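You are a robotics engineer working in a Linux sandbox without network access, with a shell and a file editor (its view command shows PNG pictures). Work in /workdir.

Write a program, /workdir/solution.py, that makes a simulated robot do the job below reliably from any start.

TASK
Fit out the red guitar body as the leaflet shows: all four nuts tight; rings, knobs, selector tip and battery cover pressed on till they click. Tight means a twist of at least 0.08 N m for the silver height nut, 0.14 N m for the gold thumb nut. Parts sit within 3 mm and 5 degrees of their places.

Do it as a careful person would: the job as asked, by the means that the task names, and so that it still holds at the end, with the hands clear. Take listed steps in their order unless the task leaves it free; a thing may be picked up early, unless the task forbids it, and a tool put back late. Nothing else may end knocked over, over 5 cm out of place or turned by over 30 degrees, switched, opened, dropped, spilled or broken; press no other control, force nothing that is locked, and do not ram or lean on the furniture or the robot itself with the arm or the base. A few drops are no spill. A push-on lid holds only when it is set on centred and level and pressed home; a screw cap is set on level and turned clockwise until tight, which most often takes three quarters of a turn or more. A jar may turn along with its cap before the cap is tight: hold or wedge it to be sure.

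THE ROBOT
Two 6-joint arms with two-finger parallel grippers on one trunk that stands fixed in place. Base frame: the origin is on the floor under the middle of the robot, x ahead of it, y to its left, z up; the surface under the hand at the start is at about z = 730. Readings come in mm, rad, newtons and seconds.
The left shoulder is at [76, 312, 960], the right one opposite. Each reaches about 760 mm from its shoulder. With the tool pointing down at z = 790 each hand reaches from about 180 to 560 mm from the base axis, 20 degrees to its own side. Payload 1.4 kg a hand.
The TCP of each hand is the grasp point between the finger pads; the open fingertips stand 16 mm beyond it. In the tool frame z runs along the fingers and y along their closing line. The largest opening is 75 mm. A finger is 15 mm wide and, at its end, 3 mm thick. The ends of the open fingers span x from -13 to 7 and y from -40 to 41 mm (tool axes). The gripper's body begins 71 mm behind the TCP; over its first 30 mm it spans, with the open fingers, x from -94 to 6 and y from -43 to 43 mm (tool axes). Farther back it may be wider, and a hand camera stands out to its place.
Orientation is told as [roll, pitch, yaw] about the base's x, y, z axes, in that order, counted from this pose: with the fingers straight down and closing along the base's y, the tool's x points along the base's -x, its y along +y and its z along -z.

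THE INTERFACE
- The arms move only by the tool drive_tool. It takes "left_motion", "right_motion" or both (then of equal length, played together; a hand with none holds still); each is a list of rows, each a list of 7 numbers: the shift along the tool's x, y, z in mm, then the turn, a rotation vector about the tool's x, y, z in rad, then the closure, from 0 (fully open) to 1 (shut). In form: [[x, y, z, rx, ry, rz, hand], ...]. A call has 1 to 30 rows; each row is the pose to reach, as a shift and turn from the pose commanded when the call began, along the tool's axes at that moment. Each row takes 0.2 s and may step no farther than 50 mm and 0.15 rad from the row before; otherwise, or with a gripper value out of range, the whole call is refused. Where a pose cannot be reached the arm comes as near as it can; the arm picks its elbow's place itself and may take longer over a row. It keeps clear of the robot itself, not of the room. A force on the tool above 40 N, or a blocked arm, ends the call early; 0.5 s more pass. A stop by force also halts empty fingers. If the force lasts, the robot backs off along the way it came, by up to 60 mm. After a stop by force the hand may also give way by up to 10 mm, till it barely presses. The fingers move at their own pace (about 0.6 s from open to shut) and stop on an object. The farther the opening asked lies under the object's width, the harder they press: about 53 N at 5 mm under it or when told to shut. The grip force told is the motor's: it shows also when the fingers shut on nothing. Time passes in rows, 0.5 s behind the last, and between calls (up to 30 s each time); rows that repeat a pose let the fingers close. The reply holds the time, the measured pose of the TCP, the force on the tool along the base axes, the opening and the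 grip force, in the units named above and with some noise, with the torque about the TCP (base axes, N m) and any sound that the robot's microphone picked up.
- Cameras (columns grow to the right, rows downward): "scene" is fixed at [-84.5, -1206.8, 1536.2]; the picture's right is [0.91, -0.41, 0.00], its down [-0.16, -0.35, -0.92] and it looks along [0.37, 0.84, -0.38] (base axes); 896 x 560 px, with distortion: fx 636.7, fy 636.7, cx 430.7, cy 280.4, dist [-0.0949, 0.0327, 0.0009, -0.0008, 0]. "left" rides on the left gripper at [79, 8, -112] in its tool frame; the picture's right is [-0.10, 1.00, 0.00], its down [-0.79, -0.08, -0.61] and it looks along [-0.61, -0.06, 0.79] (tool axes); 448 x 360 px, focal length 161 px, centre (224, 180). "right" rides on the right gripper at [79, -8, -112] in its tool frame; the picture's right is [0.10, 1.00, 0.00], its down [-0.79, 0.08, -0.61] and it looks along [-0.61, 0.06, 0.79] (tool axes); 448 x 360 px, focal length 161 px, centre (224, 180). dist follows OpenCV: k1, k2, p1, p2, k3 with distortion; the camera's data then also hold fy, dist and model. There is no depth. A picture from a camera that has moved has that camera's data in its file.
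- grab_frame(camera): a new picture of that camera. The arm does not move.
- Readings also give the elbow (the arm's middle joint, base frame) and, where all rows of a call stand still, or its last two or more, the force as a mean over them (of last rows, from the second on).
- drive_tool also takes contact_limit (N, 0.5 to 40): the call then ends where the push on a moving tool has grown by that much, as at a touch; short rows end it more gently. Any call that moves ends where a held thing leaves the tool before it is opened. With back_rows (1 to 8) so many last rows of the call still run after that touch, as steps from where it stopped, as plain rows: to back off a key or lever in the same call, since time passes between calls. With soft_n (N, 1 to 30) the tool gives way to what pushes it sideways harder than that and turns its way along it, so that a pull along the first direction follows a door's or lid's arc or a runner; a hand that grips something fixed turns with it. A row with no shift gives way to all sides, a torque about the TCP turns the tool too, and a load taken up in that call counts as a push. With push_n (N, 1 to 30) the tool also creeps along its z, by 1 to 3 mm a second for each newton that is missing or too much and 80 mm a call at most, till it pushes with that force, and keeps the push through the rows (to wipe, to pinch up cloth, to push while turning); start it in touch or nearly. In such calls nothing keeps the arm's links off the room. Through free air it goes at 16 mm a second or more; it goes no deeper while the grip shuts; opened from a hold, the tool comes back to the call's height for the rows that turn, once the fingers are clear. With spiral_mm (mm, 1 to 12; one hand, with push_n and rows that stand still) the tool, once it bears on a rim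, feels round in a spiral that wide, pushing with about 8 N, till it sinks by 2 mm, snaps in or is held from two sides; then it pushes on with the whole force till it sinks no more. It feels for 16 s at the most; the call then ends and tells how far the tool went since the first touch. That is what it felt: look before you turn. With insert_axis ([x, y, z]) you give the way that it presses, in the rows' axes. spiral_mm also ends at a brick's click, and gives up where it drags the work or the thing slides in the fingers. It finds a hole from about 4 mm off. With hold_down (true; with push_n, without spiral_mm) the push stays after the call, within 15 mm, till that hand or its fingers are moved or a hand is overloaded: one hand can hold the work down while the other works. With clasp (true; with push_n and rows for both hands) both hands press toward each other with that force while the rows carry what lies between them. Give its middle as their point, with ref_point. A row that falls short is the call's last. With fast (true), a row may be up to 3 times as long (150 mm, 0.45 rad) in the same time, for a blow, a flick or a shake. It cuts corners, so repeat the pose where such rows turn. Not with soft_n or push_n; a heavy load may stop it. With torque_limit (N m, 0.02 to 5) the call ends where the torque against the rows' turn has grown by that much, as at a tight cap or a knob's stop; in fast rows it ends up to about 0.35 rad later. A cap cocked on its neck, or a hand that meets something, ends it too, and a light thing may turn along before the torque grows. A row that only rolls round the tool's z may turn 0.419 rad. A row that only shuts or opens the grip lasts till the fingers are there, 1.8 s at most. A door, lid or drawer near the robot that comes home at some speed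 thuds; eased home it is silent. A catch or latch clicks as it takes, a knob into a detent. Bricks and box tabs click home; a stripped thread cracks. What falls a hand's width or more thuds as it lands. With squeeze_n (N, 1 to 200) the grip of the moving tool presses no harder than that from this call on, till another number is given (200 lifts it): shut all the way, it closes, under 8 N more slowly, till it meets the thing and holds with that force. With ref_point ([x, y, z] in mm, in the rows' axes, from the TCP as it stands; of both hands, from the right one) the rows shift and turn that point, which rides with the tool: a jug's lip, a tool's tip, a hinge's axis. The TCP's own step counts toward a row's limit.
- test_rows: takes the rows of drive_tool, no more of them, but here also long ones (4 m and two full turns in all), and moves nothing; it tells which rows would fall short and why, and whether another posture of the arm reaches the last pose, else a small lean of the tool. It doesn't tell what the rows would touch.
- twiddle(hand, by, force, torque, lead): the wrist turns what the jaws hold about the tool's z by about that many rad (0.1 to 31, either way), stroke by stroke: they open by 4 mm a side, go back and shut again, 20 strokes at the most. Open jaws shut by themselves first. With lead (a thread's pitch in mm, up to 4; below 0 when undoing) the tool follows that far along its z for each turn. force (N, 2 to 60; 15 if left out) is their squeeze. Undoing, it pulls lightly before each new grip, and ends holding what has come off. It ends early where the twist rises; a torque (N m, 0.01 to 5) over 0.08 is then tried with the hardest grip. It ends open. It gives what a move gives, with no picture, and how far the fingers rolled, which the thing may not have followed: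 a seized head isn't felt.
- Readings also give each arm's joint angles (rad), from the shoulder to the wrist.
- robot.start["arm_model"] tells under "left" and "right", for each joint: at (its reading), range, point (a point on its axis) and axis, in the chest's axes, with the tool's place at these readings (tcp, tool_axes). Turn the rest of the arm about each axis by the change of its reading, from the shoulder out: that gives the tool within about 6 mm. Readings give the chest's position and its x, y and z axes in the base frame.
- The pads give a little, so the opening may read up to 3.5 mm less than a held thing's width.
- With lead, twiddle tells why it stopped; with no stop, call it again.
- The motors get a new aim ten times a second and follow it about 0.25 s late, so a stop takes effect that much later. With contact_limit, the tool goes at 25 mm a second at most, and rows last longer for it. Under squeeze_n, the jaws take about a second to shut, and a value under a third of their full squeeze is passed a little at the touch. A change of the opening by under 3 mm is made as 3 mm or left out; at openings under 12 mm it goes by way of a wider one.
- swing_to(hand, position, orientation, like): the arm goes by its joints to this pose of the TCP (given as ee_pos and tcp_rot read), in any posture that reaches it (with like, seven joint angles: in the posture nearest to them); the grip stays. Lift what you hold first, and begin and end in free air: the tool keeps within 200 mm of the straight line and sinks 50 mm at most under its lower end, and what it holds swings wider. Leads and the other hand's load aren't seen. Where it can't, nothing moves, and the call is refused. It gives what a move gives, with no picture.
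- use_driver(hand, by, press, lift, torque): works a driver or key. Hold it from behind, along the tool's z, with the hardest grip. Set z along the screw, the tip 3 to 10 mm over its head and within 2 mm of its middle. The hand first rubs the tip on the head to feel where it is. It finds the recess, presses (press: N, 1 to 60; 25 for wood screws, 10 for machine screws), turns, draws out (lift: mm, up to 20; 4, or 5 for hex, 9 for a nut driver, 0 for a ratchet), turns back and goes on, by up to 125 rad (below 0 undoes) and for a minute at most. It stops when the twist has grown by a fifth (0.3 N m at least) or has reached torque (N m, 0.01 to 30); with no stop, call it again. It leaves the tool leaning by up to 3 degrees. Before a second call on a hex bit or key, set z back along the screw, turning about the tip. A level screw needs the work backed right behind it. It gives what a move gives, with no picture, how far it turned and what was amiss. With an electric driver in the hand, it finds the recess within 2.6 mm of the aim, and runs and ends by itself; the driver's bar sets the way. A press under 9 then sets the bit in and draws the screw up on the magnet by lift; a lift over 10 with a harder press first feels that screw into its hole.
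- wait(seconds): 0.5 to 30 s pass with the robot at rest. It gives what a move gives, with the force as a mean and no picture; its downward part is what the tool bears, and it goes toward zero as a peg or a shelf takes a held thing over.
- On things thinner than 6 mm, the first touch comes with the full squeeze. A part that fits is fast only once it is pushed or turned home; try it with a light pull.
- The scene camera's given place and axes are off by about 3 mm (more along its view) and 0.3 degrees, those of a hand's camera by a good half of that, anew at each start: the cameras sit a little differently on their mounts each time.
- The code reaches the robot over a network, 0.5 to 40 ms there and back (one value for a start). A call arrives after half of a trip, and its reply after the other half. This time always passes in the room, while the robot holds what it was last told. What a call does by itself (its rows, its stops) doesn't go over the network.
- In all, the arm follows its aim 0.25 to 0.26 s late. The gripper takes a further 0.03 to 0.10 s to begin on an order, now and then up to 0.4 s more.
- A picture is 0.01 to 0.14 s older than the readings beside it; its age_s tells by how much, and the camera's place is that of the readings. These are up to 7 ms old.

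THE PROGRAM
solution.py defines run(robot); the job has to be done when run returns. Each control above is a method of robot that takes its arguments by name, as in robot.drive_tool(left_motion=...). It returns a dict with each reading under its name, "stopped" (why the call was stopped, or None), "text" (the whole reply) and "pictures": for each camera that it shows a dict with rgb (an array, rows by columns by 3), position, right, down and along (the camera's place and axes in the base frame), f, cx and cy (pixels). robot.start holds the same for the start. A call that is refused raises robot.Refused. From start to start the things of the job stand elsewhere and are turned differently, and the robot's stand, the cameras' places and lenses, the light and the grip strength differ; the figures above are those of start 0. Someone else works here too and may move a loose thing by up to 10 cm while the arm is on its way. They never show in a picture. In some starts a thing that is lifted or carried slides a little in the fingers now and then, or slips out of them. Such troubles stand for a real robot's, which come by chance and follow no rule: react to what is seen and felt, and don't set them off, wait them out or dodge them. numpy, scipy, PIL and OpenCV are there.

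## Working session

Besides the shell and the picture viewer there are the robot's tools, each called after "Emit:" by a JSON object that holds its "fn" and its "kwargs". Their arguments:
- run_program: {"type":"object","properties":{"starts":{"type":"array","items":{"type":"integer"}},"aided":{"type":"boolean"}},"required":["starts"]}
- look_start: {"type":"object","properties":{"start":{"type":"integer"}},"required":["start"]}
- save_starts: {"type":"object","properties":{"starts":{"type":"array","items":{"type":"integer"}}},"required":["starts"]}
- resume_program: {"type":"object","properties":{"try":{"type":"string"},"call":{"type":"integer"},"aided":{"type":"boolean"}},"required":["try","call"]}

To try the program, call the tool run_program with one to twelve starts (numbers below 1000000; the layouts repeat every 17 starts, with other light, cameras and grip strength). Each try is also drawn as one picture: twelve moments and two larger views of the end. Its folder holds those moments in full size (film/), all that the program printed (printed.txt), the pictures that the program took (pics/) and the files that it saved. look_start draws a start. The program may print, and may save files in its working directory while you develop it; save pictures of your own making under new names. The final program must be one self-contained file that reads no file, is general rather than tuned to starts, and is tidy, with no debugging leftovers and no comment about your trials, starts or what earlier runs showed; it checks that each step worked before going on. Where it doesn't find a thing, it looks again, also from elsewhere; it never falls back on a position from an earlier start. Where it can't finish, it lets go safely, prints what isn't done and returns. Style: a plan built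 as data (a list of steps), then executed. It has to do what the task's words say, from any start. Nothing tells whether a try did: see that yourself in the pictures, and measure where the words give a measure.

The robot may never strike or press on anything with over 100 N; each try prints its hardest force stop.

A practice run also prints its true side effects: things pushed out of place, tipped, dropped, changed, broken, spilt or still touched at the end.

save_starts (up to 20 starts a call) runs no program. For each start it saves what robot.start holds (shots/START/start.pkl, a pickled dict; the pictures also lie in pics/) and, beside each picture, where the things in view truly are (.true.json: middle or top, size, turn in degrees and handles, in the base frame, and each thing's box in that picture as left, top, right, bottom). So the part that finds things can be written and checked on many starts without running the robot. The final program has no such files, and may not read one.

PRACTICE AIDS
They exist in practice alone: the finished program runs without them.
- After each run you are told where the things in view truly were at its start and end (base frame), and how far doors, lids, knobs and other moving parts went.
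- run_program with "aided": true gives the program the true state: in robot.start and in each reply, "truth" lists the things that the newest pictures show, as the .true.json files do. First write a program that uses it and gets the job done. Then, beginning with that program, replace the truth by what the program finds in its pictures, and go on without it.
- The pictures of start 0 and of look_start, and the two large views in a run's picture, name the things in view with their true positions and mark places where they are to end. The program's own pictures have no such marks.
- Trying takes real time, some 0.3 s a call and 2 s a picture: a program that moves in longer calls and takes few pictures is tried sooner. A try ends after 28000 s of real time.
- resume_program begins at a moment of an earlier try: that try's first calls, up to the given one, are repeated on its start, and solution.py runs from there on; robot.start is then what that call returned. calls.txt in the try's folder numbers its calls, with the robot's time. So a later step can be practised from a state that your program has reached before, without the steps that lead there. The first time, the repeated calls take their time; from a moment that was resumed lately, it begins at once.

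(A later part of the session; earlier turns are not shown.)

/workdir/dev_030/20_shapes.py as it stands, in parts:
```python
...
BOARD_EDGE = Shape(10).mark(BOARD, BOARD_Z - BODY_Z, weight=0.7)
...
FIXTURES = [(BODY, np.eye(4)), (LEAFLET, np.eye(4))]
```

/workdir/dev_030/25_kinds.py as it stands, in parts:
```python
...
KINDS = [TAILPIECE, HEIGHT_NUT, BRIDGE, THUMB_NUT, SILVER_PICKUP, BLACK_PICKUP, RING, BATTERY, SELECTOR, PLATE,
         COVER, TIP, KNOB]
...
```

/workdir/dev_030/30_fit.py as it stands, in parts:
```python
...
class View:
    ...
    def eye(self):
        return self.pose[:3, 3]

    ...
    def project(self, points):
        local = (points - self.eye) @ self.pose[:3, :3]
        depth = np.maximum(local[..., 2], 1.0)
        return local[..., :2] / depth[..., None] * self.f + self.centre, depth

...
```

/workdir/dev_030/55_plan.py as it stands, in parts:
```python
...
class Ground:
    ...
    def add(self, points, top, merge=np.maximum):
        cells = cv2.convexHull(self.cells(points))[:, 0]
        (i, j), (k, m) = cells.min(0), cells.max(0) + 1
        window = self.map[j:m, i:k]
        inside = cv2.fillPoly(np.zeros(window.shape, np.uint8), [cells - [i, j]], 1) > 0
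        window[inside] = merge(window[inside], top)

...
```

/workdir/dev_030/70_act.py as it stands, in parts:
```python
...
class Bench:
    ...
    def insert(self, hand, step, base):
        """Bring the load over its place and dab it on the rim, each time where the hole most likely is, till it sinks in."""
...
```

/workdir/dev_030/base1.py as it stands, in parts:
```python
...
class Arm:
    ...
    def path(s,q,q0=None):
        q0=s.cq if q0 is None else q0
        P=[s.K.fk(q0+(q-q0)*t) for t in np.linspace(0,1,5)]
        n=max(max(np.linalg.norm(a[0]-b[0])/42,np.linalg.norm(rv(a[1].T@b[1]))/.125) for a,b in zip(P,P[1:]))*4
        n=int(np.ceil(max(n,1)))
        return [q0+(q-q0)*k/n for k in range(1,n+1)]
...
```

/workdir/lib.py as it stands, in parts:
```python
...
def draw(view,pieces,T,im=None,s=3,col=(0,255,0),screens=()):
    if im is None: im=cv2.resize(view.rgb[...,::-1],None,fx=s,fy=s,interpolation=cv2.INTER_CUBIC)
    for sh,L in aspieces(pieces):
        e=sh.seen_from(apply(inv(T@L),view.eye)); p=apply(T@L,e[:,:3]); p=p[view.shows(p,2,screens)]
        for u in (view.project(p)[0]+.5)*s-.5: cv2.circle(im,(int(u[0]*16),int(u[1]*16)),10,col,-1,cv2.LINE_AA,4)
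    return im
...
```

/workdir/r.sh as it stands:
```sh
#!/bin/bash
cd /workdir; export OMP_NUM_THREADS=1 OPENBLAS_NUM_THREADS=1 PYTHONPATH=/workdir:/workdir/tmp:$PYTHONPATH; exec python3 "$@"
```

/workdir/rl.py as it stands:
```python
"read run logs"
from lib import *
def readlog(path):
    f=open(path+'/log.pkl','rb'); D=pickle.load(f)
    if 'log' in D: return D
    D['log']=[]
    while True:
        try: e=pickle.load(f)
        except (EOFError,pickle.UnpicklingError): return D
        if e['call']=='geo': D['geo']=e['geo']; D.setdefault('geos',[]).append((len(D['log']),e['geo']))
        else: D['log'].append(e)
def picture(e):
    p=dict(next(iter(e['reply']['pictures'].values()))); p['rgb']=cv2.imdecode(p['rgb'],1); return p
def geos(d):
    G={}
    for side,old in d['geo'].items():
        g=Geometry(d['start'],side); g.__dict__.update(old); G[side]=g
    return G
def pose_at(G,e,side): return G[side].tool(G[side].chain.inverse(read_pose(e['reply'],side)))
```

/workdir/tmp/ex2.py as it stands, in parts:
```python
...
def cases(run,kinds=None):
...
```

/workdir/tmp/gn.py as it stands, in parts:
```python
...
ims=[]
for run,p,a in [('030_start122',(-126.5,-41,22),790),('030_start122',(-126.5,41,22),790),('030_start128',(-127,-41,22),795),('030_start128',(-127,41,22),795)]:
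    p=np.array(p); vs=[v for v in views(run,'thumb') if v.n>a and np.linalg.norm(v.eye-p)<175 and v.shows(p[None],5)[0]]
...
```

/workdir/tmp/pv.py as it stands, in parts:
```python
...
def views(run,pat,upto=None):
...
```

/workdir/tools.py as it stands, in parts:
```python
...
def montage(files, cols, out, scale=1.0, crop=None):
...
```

```bash
cd /workdir && cat tmp/ld.py; ./r.sh tmp/ld.py 030_start129:555 030_start129:563 030_start129:590 030_start129:705 030_start129:710 030_start129:717; awk '/^thumb nut/{f=1} f{n++; if(n<22) print}' runs/030_start129/say.txt | sed 's/  */ /g' | cut -c1-130
```

```text
"ld.py RUN:call .. : picture with the old (red) and the new (green) hold"
from rl import *
ims=[]
for a in sys.argv[1:]:
    run,n=a.split(':'); n=int(n); d=readlog('/workdir/runs/'+run); pic=None
    for e in d['log']:
        if e['call']=='grab_frame': pic=e
        if e.get('tag')=='load' and pic['n']==n: break
    kind=next(k for k in KINDS if k.name==e['kind']); v=View(picture(pic),e['view'])
    side=pic['args']['camera']; G=geos(d)[side]; tool=e['view']@inv(G.mount); hold=inv(tool)@e['pose']
    old=frame(hold[:3,3]-e['twist'][:3],rot(-e['twist'][3:])@hold[:3,:3])
    im=cv2.resize(v.rgb[...,::-1],None,fx=5,fy=5,interpolation=cv2.INTER_CUBIC); r=max(22,kind.radius*1.5)
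    ims.append(cut(im,v,e['pose'][:3,3],r,5,330))
    ims.append(cut(draw(v,kind.shape,tool@old,im.copy(),5,(0,0,255)),v,e['pose'][:3,3],r,5,330))
    ims.append(cut(draw(v,kind.shape,e['pose'],im.copy(),5),v,e['pose'][:3,3],r,5,330))
    print(a,[ (t['name'],t['centre'],t.get('tilt')) for t in pic['reply']['truth'] if e['kind'].split()[-1] in t['name'] and t['centre'][2]>770])
montage(ims,3,'tmp/a.png')
030_start129:555 [('gold tailpiece', [388.0, 155.0, 782.0], 0)]
030_start129:563 [('gold tailpiece', [569.0, 18.0, 818.0], 1)]
030_start129:590 [('gold tailpiece', [575.0, 15.0, 828.0], 1)]
030_start129:705 [('silver height nut', [528.0, -29.0, 784.0], 0), ('silver height nut', [602.0, -28.0, 784.0], 0), ('gold thumb nut', [409.0, 62.0, 784.0], 0)]
030_start129:710 [('silver height nut', [528.0, -29.0, 784.0], 0), ('silver height nut', [602.0, -28.0, 784.0], 0), ('gold thumb nut', [613.0, 15.0, 817.0], 0)]
030_start129:717 [('silver height nut', [528.0, -29.0, 784.0], 0), ('silver height nut', [602.0, -28.0, 784.0], 0), ('gold thumb nut', [620.0, 17.0, 824.0], 1)]
thumb nut t 1511 call 690 real 1119 cpu 101
 seen [1.07] [0.76] [-176.7 -160.1 -30. ] T0 err [-5.1 -1. 0. ] trueT 0
 plan 9.4 take 1.3 onward 7.0 stops 63
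 seen [1.04, 0.57] [0.75, 0.51] [-177.1 -160. -30. ] T0 err [-5.4 -0.9 0. ] trueT 0
 left tilt 37 final True opening 39 miss [-0.3 0. 0.5]
 width 18.3 of 21.0
 load 0.78 found 35/35 value 0.51 gain -0.00 moved 0.1 err [-9.3 -2.3 -0.4] trueT 0
 fitting at tilt 37 lift 0.0
 load 0.58 found 26/24 value 0.24 gain 0.05 moved 0.4 err [-4.9 -6.2 2. ] trueT 1
 load 0.65 found 29/30 value 0.28 gain 0.04 moved 0.6 err [-4.2 -6.6 1.6] trueT 0
 dab 0 aim [-3.9 2.2] top 3.2 landed [-2.9 2.7 6.2] now [-2.2 2.9 6.2]
 load 0.55 found 24/24 value 0.21 gain 0.01 moved 0.1 err [-6.5 -5.8 2.6] trueT 1
 dab 1 aim [0. 0.] top 6.2 landed [ 0.3 -1.2 6.5] now [ 0.2 -0.5 6.5]
 load 0.72 found 33/33 value 0.35 gain 0.00 moved 0.3 err [-5.3 -6.5 2.6] trueT 0
 dab 2 aim [0. 0.5] top 6.5 landed [-0.4 0.2 6.2] now [0.5 0.2 6.2]
 load 0.64 found 28/28 value 0.27 gain -0.00 moved 0.3 err [-5.3 -6.6 2. ] trueT 0
 dab 3 aim [0.8 0.8] top 6.5 landed [0.1 0.1 6.3] now [0.5 0.5 6.3]
 load 0.73 found 33/33 value 0.30 gain 0.00 moved 0.3 err [-6.1 -6.9 2.3] trueT 0
 dab 4 aim [1. 1.] top 6.5 landed [0.3 0.3 6.2] now [0.5 0.8 6. ]
 load 0.76 found 34/34 value 0.40 gain 0.00 moved 0.1 err [-4.1 -6.9 1.8] trueT 0
 dab 5 aim [-1.2 -1. ] top 6.5 landed [-2.1 -2. 6.3] now [-1.8 -1.4 6.2]
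```

View /workdir/tmp/a.png

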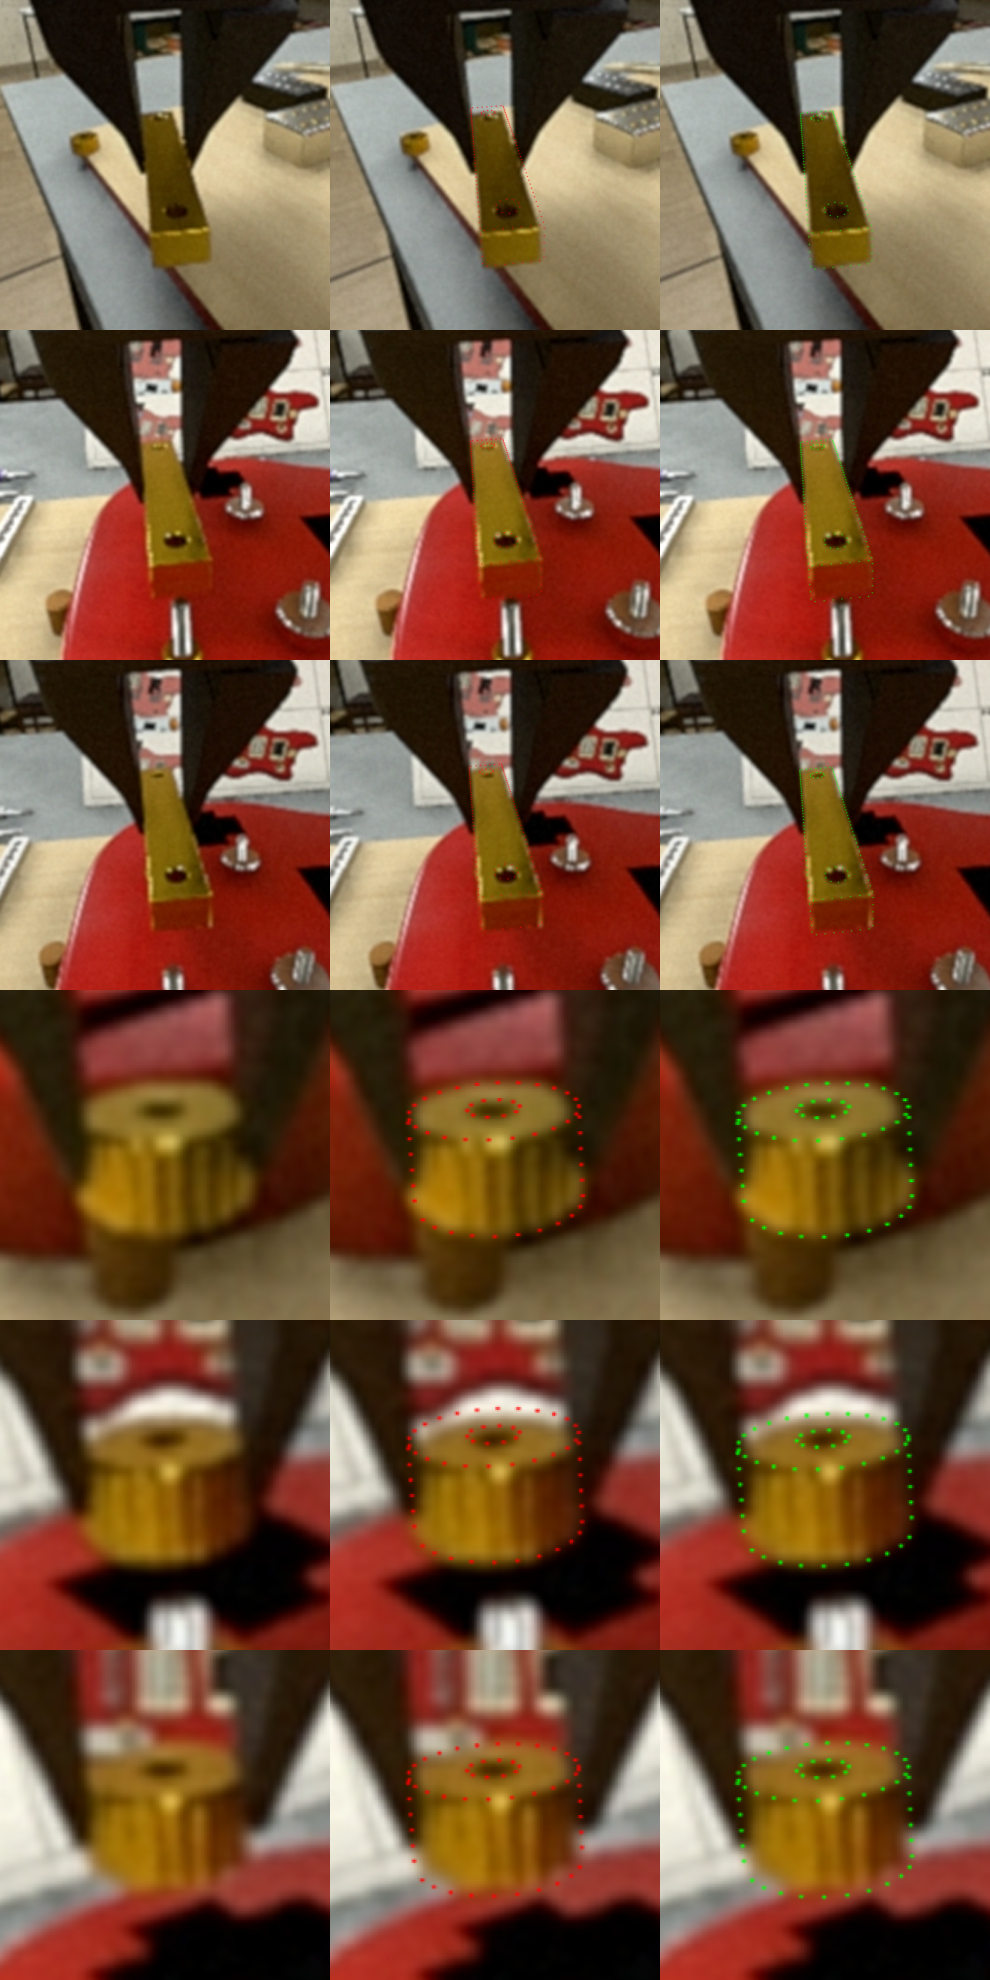

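```bash
cd /workdir && cat > tmp/e1.py <<'E'
import sys; sys.path.insert(0,'/workdir/tmp')
from pv import *
vs={v.n:v for v in views('030_start129','height')}
ims=[]
for n in (346,349):
    v=vs[n]; im=draw(v,BOARD_EDGE,np.eye(4),s=2,screens=FIXTURES); ims.append(im[::-1,::-1])
cv2.imwrite('/workdir/tmp/a.png',np.hstack(ims))
E
./r.sh tmp/e1.py
```

```text
(no output)
```

View /workdir/tmp/a.png

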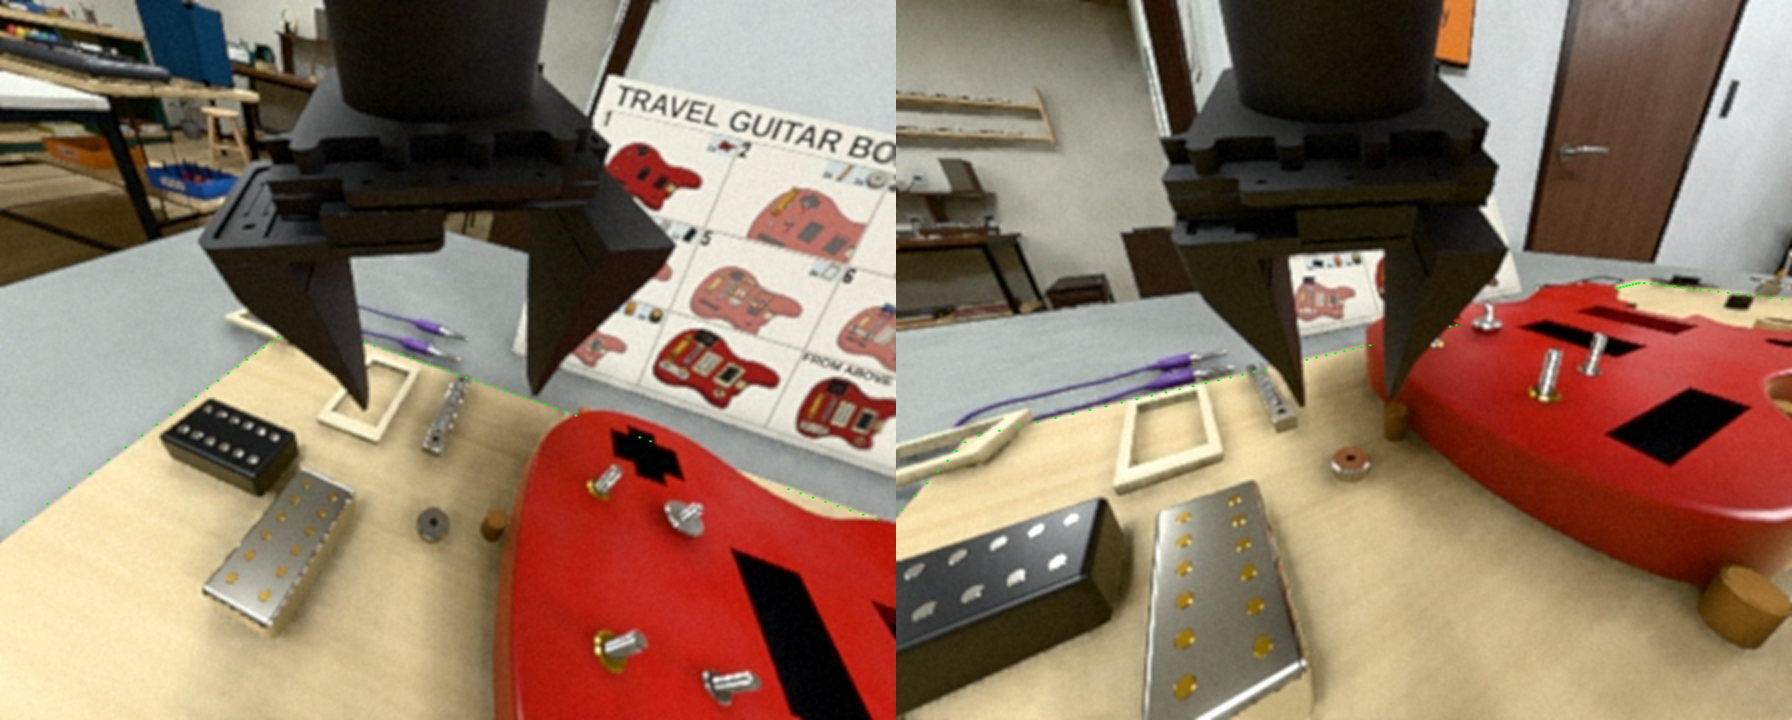

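```bash
cd /workdir && cat > tmp/e2.py <<'E'
import sys; sys.path.insert(0,'/workdir/tmp')
from ex2 import *
want={('030_start121',811),('030_start127',868),('030_start128',619),('030_start126',1734),('030_start126',1768),('030_start126',2559)}
ims=[]
for c in cases('030',['thumb nut','knob']):
    if (c['run'],c['vs'][-1].n) in want and len(c['vs'])==2:
        for v in c['vs']:
            p=c['true']; r=22*v.f/v.project(p)[1]
            im=cv2.resize(v.rgb[...,::-1],None,fx=6,fy=6,interpolation=cv2.INTER_CUBIC)
            ims.append(cut(im,v,p,r,6,200)); ims.append(cut(draw(v,c['K'].shape,c['pose'],im,6),v,p,r,6,200))
            L=v.labels; k=KINDS.index(c['K']); lab=np.dstack([L[...,-2]-L[...,k],L[...,k],L[...,k]*L[...,-1]])
            ims.append(cut(cv2.resize((lab.clip(0,1)*255).astype(np.uint8),None,fx=12,fy=12,interpolation=cv2.INTER_NEAREST),v,p,r,6,200))
montage(ims,6,'tmp/a.png')
E
./r.sh tmp/e2.py; tail -2 tmp/net4.log
```

```text
40000 5511s loss 0.1955 up 0.136 [0.99 0.83 0.62 0.85 0.66 0.87 0.88 0.78 0.87 0.76 0.71 0.69 0.37 0.69]
45000 5931s loss 0.1649 up 0.122 [0.99 0.82 0.7  0.82 0.7  0.91 0.92 0.82 0.85 0.74 0.78 0.75 0.55 0.73]
```

View /workdir/tmp/a.png

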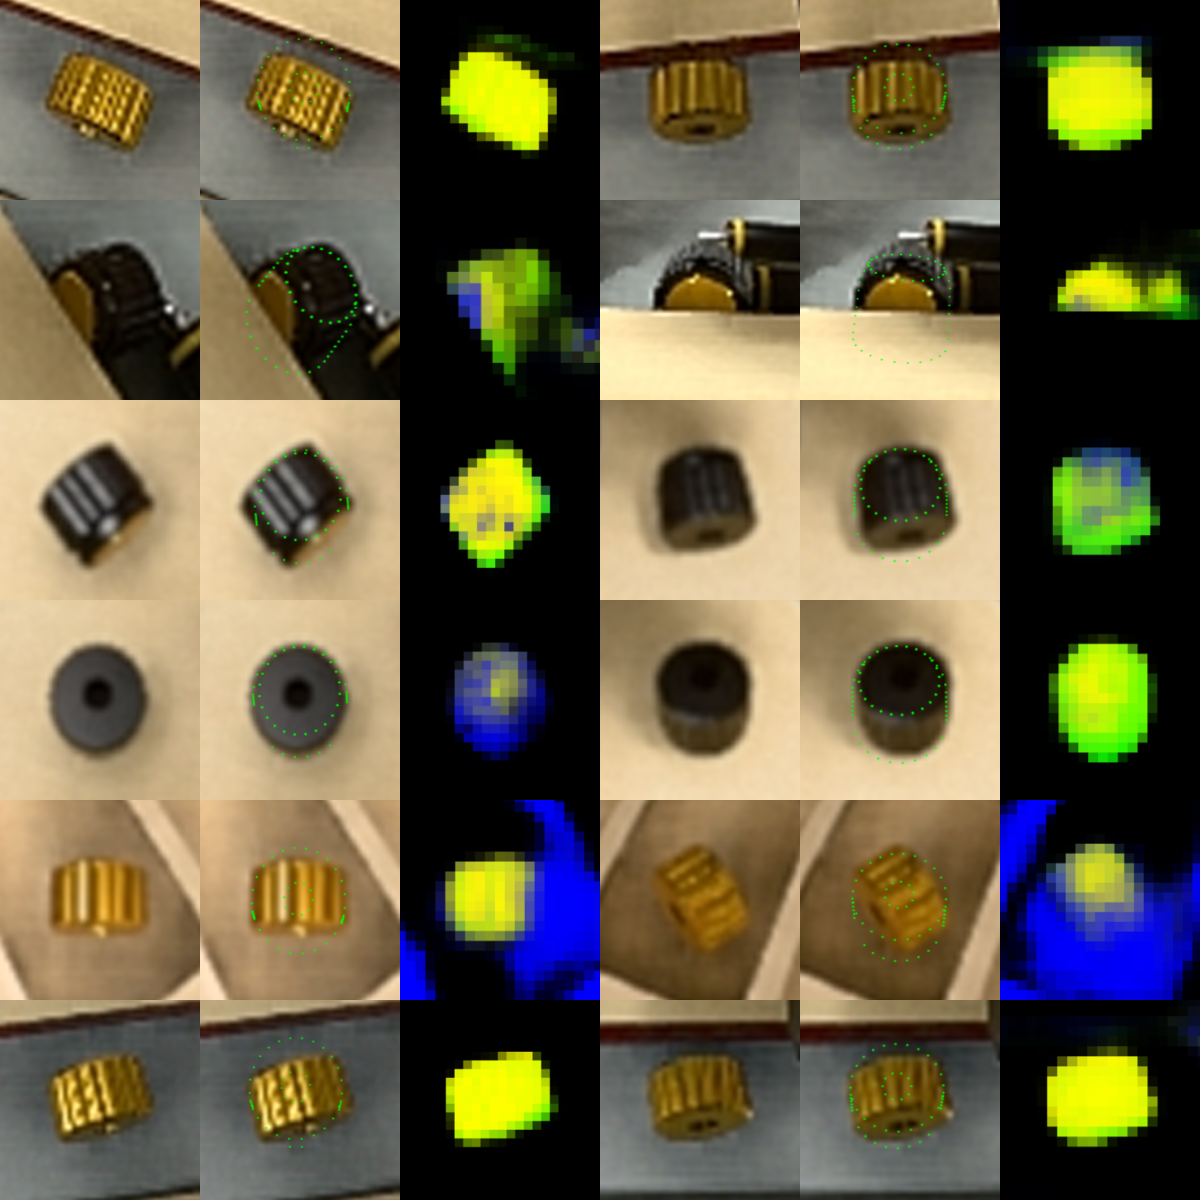

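```bash
cd /workdir && cat net.py pack.py label4.py; ls -la data | head -60
```

```text
"a small U-shaped net in numpy, and its training: net.py OUT steps [init] [holdout]"
import os; os.environ['OMP_NUM_THREADS']=os.environ['OPENBLAS_NUM_THREADS']='1'
import numpy as np, cv2, pickle, glob, sys, time, gc
from scipy.linalg.blas import sgemm
cv2.setNumThreads(1)
WIDTHS=(20,32,40,40); NC=14; f4=np.float32
def shapes():
    a,b,c,d=WIDTHS
    return [(9,12,a),(9,a,a), (1,4*a,b),(9,b,b),(9,b,b), (1,4*b,c),(9,c,c),(9,c,c), (1,4*c,d),(9,d,d), (1,d,c),(1,c,b),(9,b,b),(1,b,a),(9,a,a),(1,a,NC+1)]
def init(rng):
    P=[]
    for i,(k,m,n) in enumerate(shapes()):
        g=.35 if (k==9 and i>0) or i in(10,11,13,15) else 1
        P+=[(rng.standard_normal((k,m,n))*g*(2/(k*m))**.5).astype(f4),np.zeros(n,f4)]
    P[-1][0]=3; return P
def s2d(x):
    N,H,W,C=x.shape; return x.reshape(N,H//2,2,W//2,2,C).transpose(0,1,3,2,4,5).reshape(N,H//2,W//2,4*C)
def d2s(x):
    N,H,W,C=x.shape; return x.reshape(N,H,W,2,2,C//4).transpose(0,1,3,2,4,5).reshape(N,2*H,2*W,C//4)
def pad(x):
    N,H,W,C=x.shape; o=np.zeros((N,H+2,W+2,C),f4); o[:,1:-1,1:-1]=x; return o
class Tape:
    def __init__(s,P): s.P,s.G,s.i=P,[None]*len(P),0
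    def conv(s,x,relu=True):
        i=s.i; s.i+=2; W,b=s.P[i:i+2]; N,H,Wd,C=x.shape; n=W.shape[2]
        if len(W)==1:
            xf=x.reshape(-1,C); y=(xf@W[0]).reshape(N,H,Wd,n); y+=b
        else:
            xf=pad(x).reshape(-1,C); o=np.zeros((len(xf),n),f4); m=Wd+3; M=len(xf)-2*m; offs=[r*(Wd+2)+c for r in range(3) for c in range(3)]
            for k,off in enumerate(offs): sgemm(1.,W[k].T,xf[off:off+M].T,1.,o[m:m+M].T,overwrite_c=1)
            y=o.reshape(N,H+2,Wd+2,n)[:,1:-1,1:-1]+b
        if relu: np.maximum(y,0,out=y)
        def back(g):
            if relu: g=g*(y>0)
            gf=g.reshape(-1,n); s.G[i+1]=np.ones(len(gf),f4)@gf
            if len(W)==1: s.G[i]=(xf.T@gf)[None]; return (gf@W[0].T).reshape(x.shape)
            gp=pad(g).reshape(-1,n)[m:m+M]; s.G[i]=np.stack([xf[off:off+M].T@gp for off in offs])
            if i==0: return None
            dx=np.zeros_like(xf)
            for k,off in enumerate(offs): sgemm(1.,W[k].T,gp.T,1.,dx[off:off+M].T,trans_a=1,overwrite_c=1)
            return dx.reshape(N,H+2,Wd+2,C)[:,1:-1,1:-1]
        return y,back
    def run(s,x):
        backs=[]; skips=[]; sg={}
        def res(x):
            y,b=s.conv(x); backs.append(lambda g:g+b(g)); return x+y
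        for level,n in enumerate((1,2,2,1)):
            x,b=s.conv(s2d(x)); backs.append((lambda g,b=b,level=level:d2s(b(g))+sg[level-1]) if level else b)
            for _ in range(n): x=res(x)
            skips.append(x)
        for level,n in ((2,0),(1,1),(0,1)):
            y,b=s.conv(x,False); N,H,W,C=y.shape
            x=(skips[level].reshape(N,H,2,W,2,C)+y[:,:,None,:,None]).reshape(N,2*H,2*W,C)
            def up(g,b=b,level=level,sh=(N,H,2,W,2,C)):
                sg[level]=g; g=g.reshape(sh); return b(g[:,:,0,:,0]+g[:,:,0,:,1]+g[:,:,1,:,0]+g[:,:,1,:,1])
            backs.append(up)
            for _ in range(n): x=res(x)
        y,b=s.conv(x,False); backs.append(b); s.backs=backs; return y
    def backward(s,g):
        for b in s.backs[::-1]: g=b(g)
        s.backs=None; return s.G
def prep(rgb): return np.sqrt(rgb.astype(f4)/255)*4-2.4
def predict(P,rgb):
    T=Tape(P); y=T.run(prep(cv2.copyMakeBorder(rgb,0,-rgb.shape[0]%16,0,0,cv2.BORDER_REPLICATE))[None])[0,:rgb.shape[0]//2]; T.backs=None
    e=np.exp(y[...,:NC]-y[...,:NC].max(-1,keepdims=True)); return e/e.sum(-1,keepdims=True),y[...,NC]
def load(files):
    D=[]
    for f in files:
        for s in pickle.load(open(f,'rb')): D.append(dict(png=cv2.imencode('.jpg',cv2.imdecode(s['png'],1),[cv2.IMWRITE_JPEG_QUALITY,97,cv2.IMWRITE_JPEG_SAMPLING_FACTOR,cv2.IMWRITE_JPEG_SAMPLING_FACTOR_444])[1],lab=s['lab'],spots=s['spots'],hard=[],w=s.get('weight',1.)))
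    return D
S=80
def crops(rng,s,n):
    im=cv2.imdecode(s['png'],1); lab=cv2.imdecode(s['lab'],1); out=[]
    for _ in range(n):
        u=rng.random()
        c=s['hard'][rng.integers(len(s['hard']))]+rng.normal(0,8,2) if u<.2 and len(s['hard']) else s['spots'][rng.integers(len(s['spots']))]+rng.normal(0,14,2) if u<.8 and len(s['spots']) else rng.random(2)*[448,360]
        a=rng.uniform(0,2*np.pi) if rng.random()<.5 else rng.normal(0,.3); k=np.exp(rng.uniform(-.35,.3)); A=k*np.array([[np.cos(a),-np.sin(a)],[np.sin(a),np.cos(a)]])@(np.eye(2)+rng.normal(0,.05,(2,2)))*[rng.choice([-1,1]),1]
        t=c-A@np.array([(S-1)/2]*2)
        x=cv2.warpAffine(im,np.c_[A,t],(S,S),flags=cv2.INTER_CUBIC|cv2.WARP_INVERSE_MAP,borderMode=cv2.BORDER_REPLICATE).astype(f4)/255
        y=cv2.warpAffine(lab,np.c_[2*A,t+A@[.5,.5]],(S//2,S//2),flags=cv2.INTER_NEAREST|cv2.WARP_INVERSE_MAP,borderValue=(255,0,0))
        if rng.random()<.4: x=cv2.GaussianBlur(x,(0,0),rng.uniform(.4,1.1))
        elif rng.random()<.3: x=x+rng.uniform(0,1)*(x-cv2.GaussianBlur(x,(0,0),1))
        g=x.mean(-1,keepdims=True); x=np.clip(g+(x-g)*f4(np.exp(rng.normal(0,.12))),0,1)**f4(np.exp(rng.normal(0,.12)))*np.exp(rng.normal(0,.17)+rng.normal(0,.05,3)).astype(f4)
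        x=x+rng.standard_normal(x.shape,f4)*f4(rng.uniform(0,.015))
        out.append((prep(np.clip(x,0,1)*255),y))
    return out
def score(P,D,mine=False):
    I=np.zeros(NC); U=np.zeros(NC)
    for s in D:
        p,h=predict(P,cv2.imdecode(s['png'],1)); lab=cv2.imdecode(s['lab'],1)[::2,::2,0]; c=p.argmax(-1); ok=lab<255
        gc.collect(0)
        I+=np.bincount(lab[ok&(c==lab)],minlength=NC); U+=np.bincount(lab[ok],minlength=NC)+np.bincount(c[ok&(c!=lab)],minlength=NC)
        if mine: s['hard']=np.argwhere(cv2.erode((ok&(c!=lab)).astype(np.uint8),np.ones((2,2))))[:,::-1]*2.
    return (I/np.maximum(U,1)).round(2)
if __name__=='__main__':
    out,steps=sys.argv[1],int(sys.argv[2]); rng=np.random.default_rng(); files=sorted(glob.glob('data/set_*'))
    P=pickle.load(open(sys.argv[3],'rb')) if len(sys.argv)>3 and sys.argv[3]!='-' else init(rng); held=sys.argv[4].split(',') if len(sys.argv)>4 else []
    V=load([f for f in files if any(h in f for h in held)]); D=load([f for f in files if not any(h in f for h in held)]); w=np.array([s['w'] for s in D]); w/=w.sum()
    M=[0*p for p in P]; Q=[0*p for p in P]; t0=time.time(); run=0; pool=[]; peak=float(os.environ.get('LR',2.5e-3))
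    for it in range(1,steps+1):
        if len(pool)<200:
            for i in rng.choice(len(D),40,p=w): pool+=crops(rng,D[i],6)
            pool=[pool[i] for i in rng.permutation(len(pool))]
        B,pool=pool[:16],pool[16:]; x=np.stack([b[0] for b in B]); lab=np.stack([b[1] for b in B]); c=lab[...,0]; ok=c<255; fg=ok&(c>0)
        T=Tape(P); y=T.run(x); z=y[...,:NC]; e=np.exp(z-z.max(-1,keepdims=True)); p=e/(e@np.ones(NC,f4))[...,None]
        hot=np.eye(256,NC,dtype=f4)[c]; wt=(ok+fg*.5).astype(f4)/c.size; g=np.empty_like(y); g[...,:NC]=(p-hot)*wt[...,None]
        d=y[...,NC]-lab[...,1]/f4(255); g[...,NC]=np.clip(d*8,-1,1)*fg*(1/c.size)
        run=.995*run+.005*float((-np.log((p*hot).sum(-1)+1e-6)*wt).sum()); G=T.backward(g)
        n=sum(float((a*a).sum()) for a in G)**.5; k=f4(min(1,.5/n)); lr=peak*min(it/500,1)*(.01+.99*.5*(1+np.cos(np.pi*it/steps)))
        for a,m,q,gr in zip(P,M,Q,G):
            gr=gr*k; m*=.9; m+=.1*gr; q*=.99; q+=.01*gr*gr; a*=f4(1-lr*.02); a-=f4(lr*(1-.99**it)**.5/(1-.9**it))*m/(np.sqrt(q)+1e-8)
        if it%50==0: gc.collect()
        if it%5000==0 or it in(100,1000,steps):
            if it>=5000: score(P,[D[i] for i in rng.permutation(len(D))[:600]],True)
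            print(it,'%.0fs loss %.4f up %.3f'%(time.time()-t0,run,np.abs(d[fg]).mean()),score(P,V[::2]) if V else '',flush=True); pickle.dump(P,open(out,'wb'))
"pack.py NET.pkl -> dev/95_weights.py"
import pickle,sys,numpy as np,zlib,base64,textwrap
P=pickle.load(open(sys.argv[1],'rb')); out=b''
for W,b in zip(P[::2],P[1::2]):
    scale=(np.abs(W).max((0,1))/63+1e-6).astype('<f2')
    out+=scale.tobytes()+b.astype('<f2').tobytes()+np.clip((W/scale.astype(np.float32)).round(),-127,127).astype(np.int8).tobytes()
t=base64.b85encode(zlib.compress(out,9)).decode()
open('/workdir/dev/95_weights.py','w').write('\n\n# For each layer of the net: scales and biases (float16), then weights (int8); packed.\nNET_WEIGHTS = """\n'+'\n'.join(t[i:i+120] for i in range(0,len(t),120))+'\n"""\n')
print(len(t))
"per-pixel labels for every picture of logged aided runs: label4.py RUN... -> data/set_RUN.pkl"
from label3 import *
SHIFT=frame([1.35,.9,0]); POSES=pickle.load(open('/workdir/data/poses.pkl','rb'))
for k in POSES:
    if k[0]==7 and 'knob' in k[1] and k[6]>80: POSES[k]=POSES[k]@frame(R=rot(np.pi*X))
def true_pose(t,L):
    "pose in the est. frame, and whether the lean's direction is known"
    T=SHIFT@pose_of(t,L); k=canon(POSES,key(L,t))
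    if (t['tilt'] or 0)<4 or t['tilt']>176: return T,True
    if POSES.get(k) is not None: return frame(T[:3,3],POSES[k][:3,:3]),True
    return T,False
HOLES=np.zeros((300,400),np.uint8)
for sh in POCKETS.values(): cv2.fillPoly(HOLES,[(sh.edges[:,:2]+[200,150]).round().astype(np.int32)],1)
def render(v,parts,unsure):
    cls=np.zeros(v.size[::-1],np.uint8); up=cls.copy(); depth=np.full(cls.shape,np.inf)
    for kind,T in parts:
        c=cast(v,kind.shape,T)
        if c is None: continue
        box,d,p=c
        for sh,S in [*v.screens[:2],(BODY,np.eye(4)),(SLAB,np.eye(4))]:
            _,e,hit=cast(v,sh,S,box)
            if sh is BODY: e=np.where(HOLES[np.clip(hit[...,1]+150,0,299).astype(int),np.clip(hit[...,0]+200,0,399).astype(int)]>0,np.inf,e)
            d=np.where(e<d-(0 if sh in FINGERS.values() else 1.5),np.inf,d)
        m=d<depth[box]; depth[box][m]=d[m]; cls[box][m]=ORDER.index(kind)+1
        cls[box][m&(cast(v,*v.screens[2],box)[1]<d)]=255
        z=abs(p[...,2])/kind.top if kind.two_sided else (p[...,2]-kind.bottom)/(kind.top-kind.bottom)
        up[box][m]=(np.clip(z,0,1)*255)[m]
    for kind,T in unsure:
        uv,d=v.project(T[:3,3]); r=np.linalg.norm(kind.corners,axis=1).max()*v.f/d*(1+.5*np.linalg.norm(uv-v.centre)/v.f)
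        if d>15 and r<300 and abs(uv).max()<2000: cls[(cv2.circle(np.zeros_like(cls),tuple(uv.astype(int).tolist()),int(r+2),1,-1)>0)&(cls==0)]=255
    return cls,up
def label(run,every=1):
    L=int(run.split('start')[1])%17; d=readlog(run); G=geos(d); out=[]; kept=[]; last={}; width={}; low=0; pose={}; snaps=d.get('geos',[])
    pics=[e for e in d['log'] if e['call']=='grab_frame']
    for e in pics[::-1]:
        for name in NAMES:
            ts=[t for t in things(e) if t['name']==name]
            last[name]=(ts+[t for t in last.get(name,[]) if all(np.linalg.norm(np.subtract(t['centre'],u['centre']))>8 for u in ts)])[:COUNT[NAMES[name]]]
    for at,e in enumerate(d['log']):
        while snaps and (snaps[0][0]<at or at==0):
            if at: snaps=snaps[1:]
            if snaps:
                for side in G: G[side].__dict__.update(snaps[0][1][side])
            if not at: break
        for side in G:
            if 'reply' in e and side+'_width' in e['reply']: width[side]=e['reply'][side+'_width']; pose[side]=read_pose(e['reply'],side)
        if e['call']!='grab_frame' or e['args']['camera'] not in G: continue
        side=e['args']['camera']; g=G[side]; pic=picture(e); parts=[]; unsure=[]
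        q=g.chain.inverse(pose[side]); T=g.tool(q)
        for name,kind in NAMES.items():
            ts=[t for t in things(e) if t['name']==name]
            last[name]=(ts+[t for t in last[name] if all(np.linalg.norm(np.subtract(t['centre'],u['centre']))>8 for u in ts)])[:COUNT[kind]]
            for i,t in enumerate(last[name]):
                P,known=true_pose(t,L)
                (parts if known and i<len(ts) else unsure).append((kind,P))
        if any(np.linalg.norm(twist_to(T,K)*[1,1,1,80,80,80])<14 for K in kept[-4:]): continue
        v=View(pic,T@g.mount,[(sh,T@l) for sh,l in hand_pieces(width.get(side,75))]); v.tool=T; own=list(v.screens)
        model=[(s,np.eye(4)) for s in (*POCKETS.values(),BOARD_EDGE)]+[(k.shape,P) for k,P in parts if P[2,3]<-15 and P[2,2]>.998]
        v.screens+=[(k.shape,P) for k,P in parts+unsure if P[2,3]>=-15]
        r=fit([v],model,np.eye(4),g.doubt(q,0)+spread(1,.002),(5,3,2)); v.screens=own
        if r.score<.42: low+=1; continue
        v.move(inv(r.pose)); kept.append(T)
        for i,(kind,P) in enumerate(parts):
            if np.linalg.norm(P[:3,3]-v.eye)<220:
                f=fit([v],kind.shape,P,spread(.5,[.02,.02,.01]),(3,2),screens=[(BODY,np.eye(4))]+[(k.shape,Q) for k,Q in parts if Q is not P and np.linalg.norm(Q[:3,3]-P[:3,3])<60])
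                if f.score>.5: parts[i]=(kind,f.pose)
        cls,up=render(v,parts,unsure)
        uv=[v.project(P[:3,3])[0] for kind,P in parts if v.shows(P[None,:3,3],-3)[0]]
        out.append(dict(png=e['reply']['pictures'][side]['rgb'],lab=cv2.imencode('.png',np.dstack([cls,up,up*0]))[1],spots=np.array(uv).reshape(-1,2),parts=[(k.name,P) for k,P in parts],camera=v.pose,tool=v.tool,width=width.get(side,75),f=pic['f'],cx=pic['cx'],cy=pic['cy'],n=e['n']))
    pickle.dump(out[::every],open('data/set_'+run.split('/')[-1]+'.pkl','wb')); print(run[5:],len(out),'low',low,end='; ',flush=True)
if __name__=='__main__':
    for run in sys.argv[1:]: label(run,int(os.environ.get('EVERY',1)))
total 1573076
drwxr-xr-x  2 agent agent      4096 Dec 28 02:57 .
drwxr-xr-x 15 agent agent      4096 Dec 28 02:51 ..
-rw-r--r--  1 agent agent  13850160 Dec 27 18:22 009_start0.pkl
-rw-r--r--  1 agent agent  11142610 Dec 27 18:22 010_start1.pkl
-rw-r--r--  1 agent agent   3101310 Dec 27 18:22 010_start10.pkl
-rw-r--r--  1 agent agent  10924396 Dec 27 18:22 010_start2.pkl
-rw-r--r--  1 agent agent   2928806 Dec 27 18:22 010_start3.pkl
-rw-r--r--  1 agent agent  14161824 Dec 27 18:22 010_start5.pkl
-rw-r--r--  1 agent agent   9885290 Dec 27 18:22 010_start6.pkl
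-rw-r--r--  1 agent agent  14276045 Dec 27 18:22 010_start7.pkl
-rw-r--r--  1 agent agent   3072509 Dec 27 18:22 010_start8.pkl
-rw-r--r--  1 agent agent  14437423 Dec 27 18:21 017_start19.pkl
-rw-r--r--  1 agent agent  14822560 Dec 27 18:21 017_start20.pkl
-rw-r--r--  1 agent agent  13804654 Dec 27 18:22 017_start21.pkl
-rw-r--r--  1 agent agent  14767436 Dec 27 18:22 017_start25.pkl
-rw-r--r--  1 agent agent  13369003 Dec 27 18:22 017_start26.pkl
-rw-r--r--  1 agent agent  14489615 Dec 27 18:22 017_start27.pkl
-rw-r--r--  1 agent agent  15833607 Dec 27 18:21 017_start28.pkl
-rw-r--r--  1 agent agent  14735355 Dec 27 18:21 017_start29.pkl
-rw-r--r--  1 agent agent  15845653 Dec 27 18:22 017_start30.pkl
-rw-r--r--  1 agent agent  13890578 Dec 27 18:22 017_start31.pkl
-rw-r--r--  1 agent agent  14036287 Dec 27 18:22 017_start32.pkl
-rw-r--r--  1 agent agent  13529568 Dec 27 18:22 017_start33.pkl
-rw-r--r--  1 agent agent 169661572 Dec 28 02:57 ex2_030.pkl
-rw-r--r--  1 agent agent     38831 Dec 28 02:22 ex_028_start101.pkl
-rw-r--r--  1 agent agent    104263 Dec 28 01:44 ex_028_start109.pkl
-rw-r--r--  1 agent agent     41835 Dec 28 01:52 ex_028_start111.pkl
-rw-r--r--  1 agent agent     50727 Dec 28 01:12 ex_028_start85.pkl
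-rw-r--r--  1 agent agent     61003 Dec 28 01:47 ex_028_start86.pkl
-rw-r--r--  1 agent agent     48755 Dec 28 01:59 ex_028_start87.pkl
-rw-r--r--  1 agent agent     75478 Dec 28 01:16 ex_028_start88.pkl
-rw-r--r--  1 agent agent     49155 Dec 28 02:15 ex_028_start90.pkl
-rw-r--r--  1 agent agent    112104 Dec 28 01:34 ex_028_start91.pkl
-rw-r--r--  1 agent agent     44938 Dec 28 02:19 ex_028_start95.pkl
-rw-r--r--  1 agent agent     93665 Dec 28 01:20 ex_028_start97.pkl
-rw-r--r--  1 agent agent     37158 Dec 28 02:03 ex_028_start99.pkl
-rw-r--r--  1 agent agent    395642 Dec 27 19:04 net1.pkl
-rw-r--r--  1 agent agent    395642 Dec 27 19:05 net1_30k.pkl
-rw-r--r--  1 agent agent    395642 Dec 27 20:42 net2.pkl
-rw-r--r--  1 agent agent    395642 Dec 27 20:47 net2_75k.pkl
-rw-r--r--  1 agent agent    395642 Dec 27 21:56 net3.pkl
-rw-r--r--  1 agent agent    395642 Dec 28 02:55 net4.pkl
-rw-r--r--  1 agent agent     58760 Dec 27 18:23 poses.pkl
-rw-r--r--  1 agent agent  15172611 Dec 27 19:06 set_009_start0.pkl
-rw-r--r--  1 agent agent  12507975 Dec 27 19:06 set_010_start1.pkl
-rw-r--r--  1 agent agent   3732402 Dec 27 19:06 set_010_start10.pkl
-rw-r--r--  1 agent agent  12597431 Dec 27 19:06 set_010_start2.pkl
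-rw-r--r--  1 agent agent   3535169 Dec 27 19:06 set_010_start3.pkl
-rw-r--r--  1 agent agent  15332517 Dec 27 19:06 set_010_start5.pkl
-rw-r--r--  1 agent agent  11173929 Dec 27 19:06 set_010_start6.pkl
-rw-r--r--  1 agent agent  15373375 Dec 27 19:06 set_010_start7.pkl
-rw-r--r--  1 agent agent   3703057 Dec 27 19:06 set_010_start8.pkl
-rw-r--r--  1 agent agent  15847651 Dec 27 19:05 set_017_start19.pkl
-rw-r--r--  1 agent agent  16274538 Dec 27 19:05 set_017_start20.pkl
-rw-r--r--  1 agent agent  15213539 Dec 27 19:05 set_017_start21.pkl
-rw-r--r--  1 agent agent  17202529 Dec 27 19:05 set_017_start25.pkl
-rw-r--r--  1 agent agent  14666700 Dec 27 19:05 set_017_start26.pkl
-rw-r--r--  1 agent agent  15887142 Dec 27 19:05 set_017_start27.pkl
-rw-r--r--  1 agent agent  16979539 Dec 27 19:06 set_017_start28.pkl
```

```bash
cd /workdir && cat > tmp/e3.py <<'E'
import sys; sys.path.insert(0,'/workdir/tmp')
from ex2 import *
ims=[]; done=set()
for c in cases('030',[sys.argv[1].replace('_',' ')]):
    v=c['vs'][-1]; p=c['pose'][:3,3]
    if (c['run'],v.n) in done: continue
    done.add((c['run'],v.n)); r=18*v.f/v.project(p)[1]
    im=cv2.resize(v.rgb[...,::-1],None,fx=4,fy=4,interpolation=cv2.INTER_CUBIC); o=cut(im,v,p,r,4,110)
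    cv2.putText(o,'%s %s'%(c['run'][-3:],c['t'] and c['t'].get('tilt')),(2,10),0,.35,(0,255,0),1); ims.append(o)
montage(ims,12,'tmp/a.png')
E
./r.sh tmp/e3.py knob
```

```text
(no output)
```

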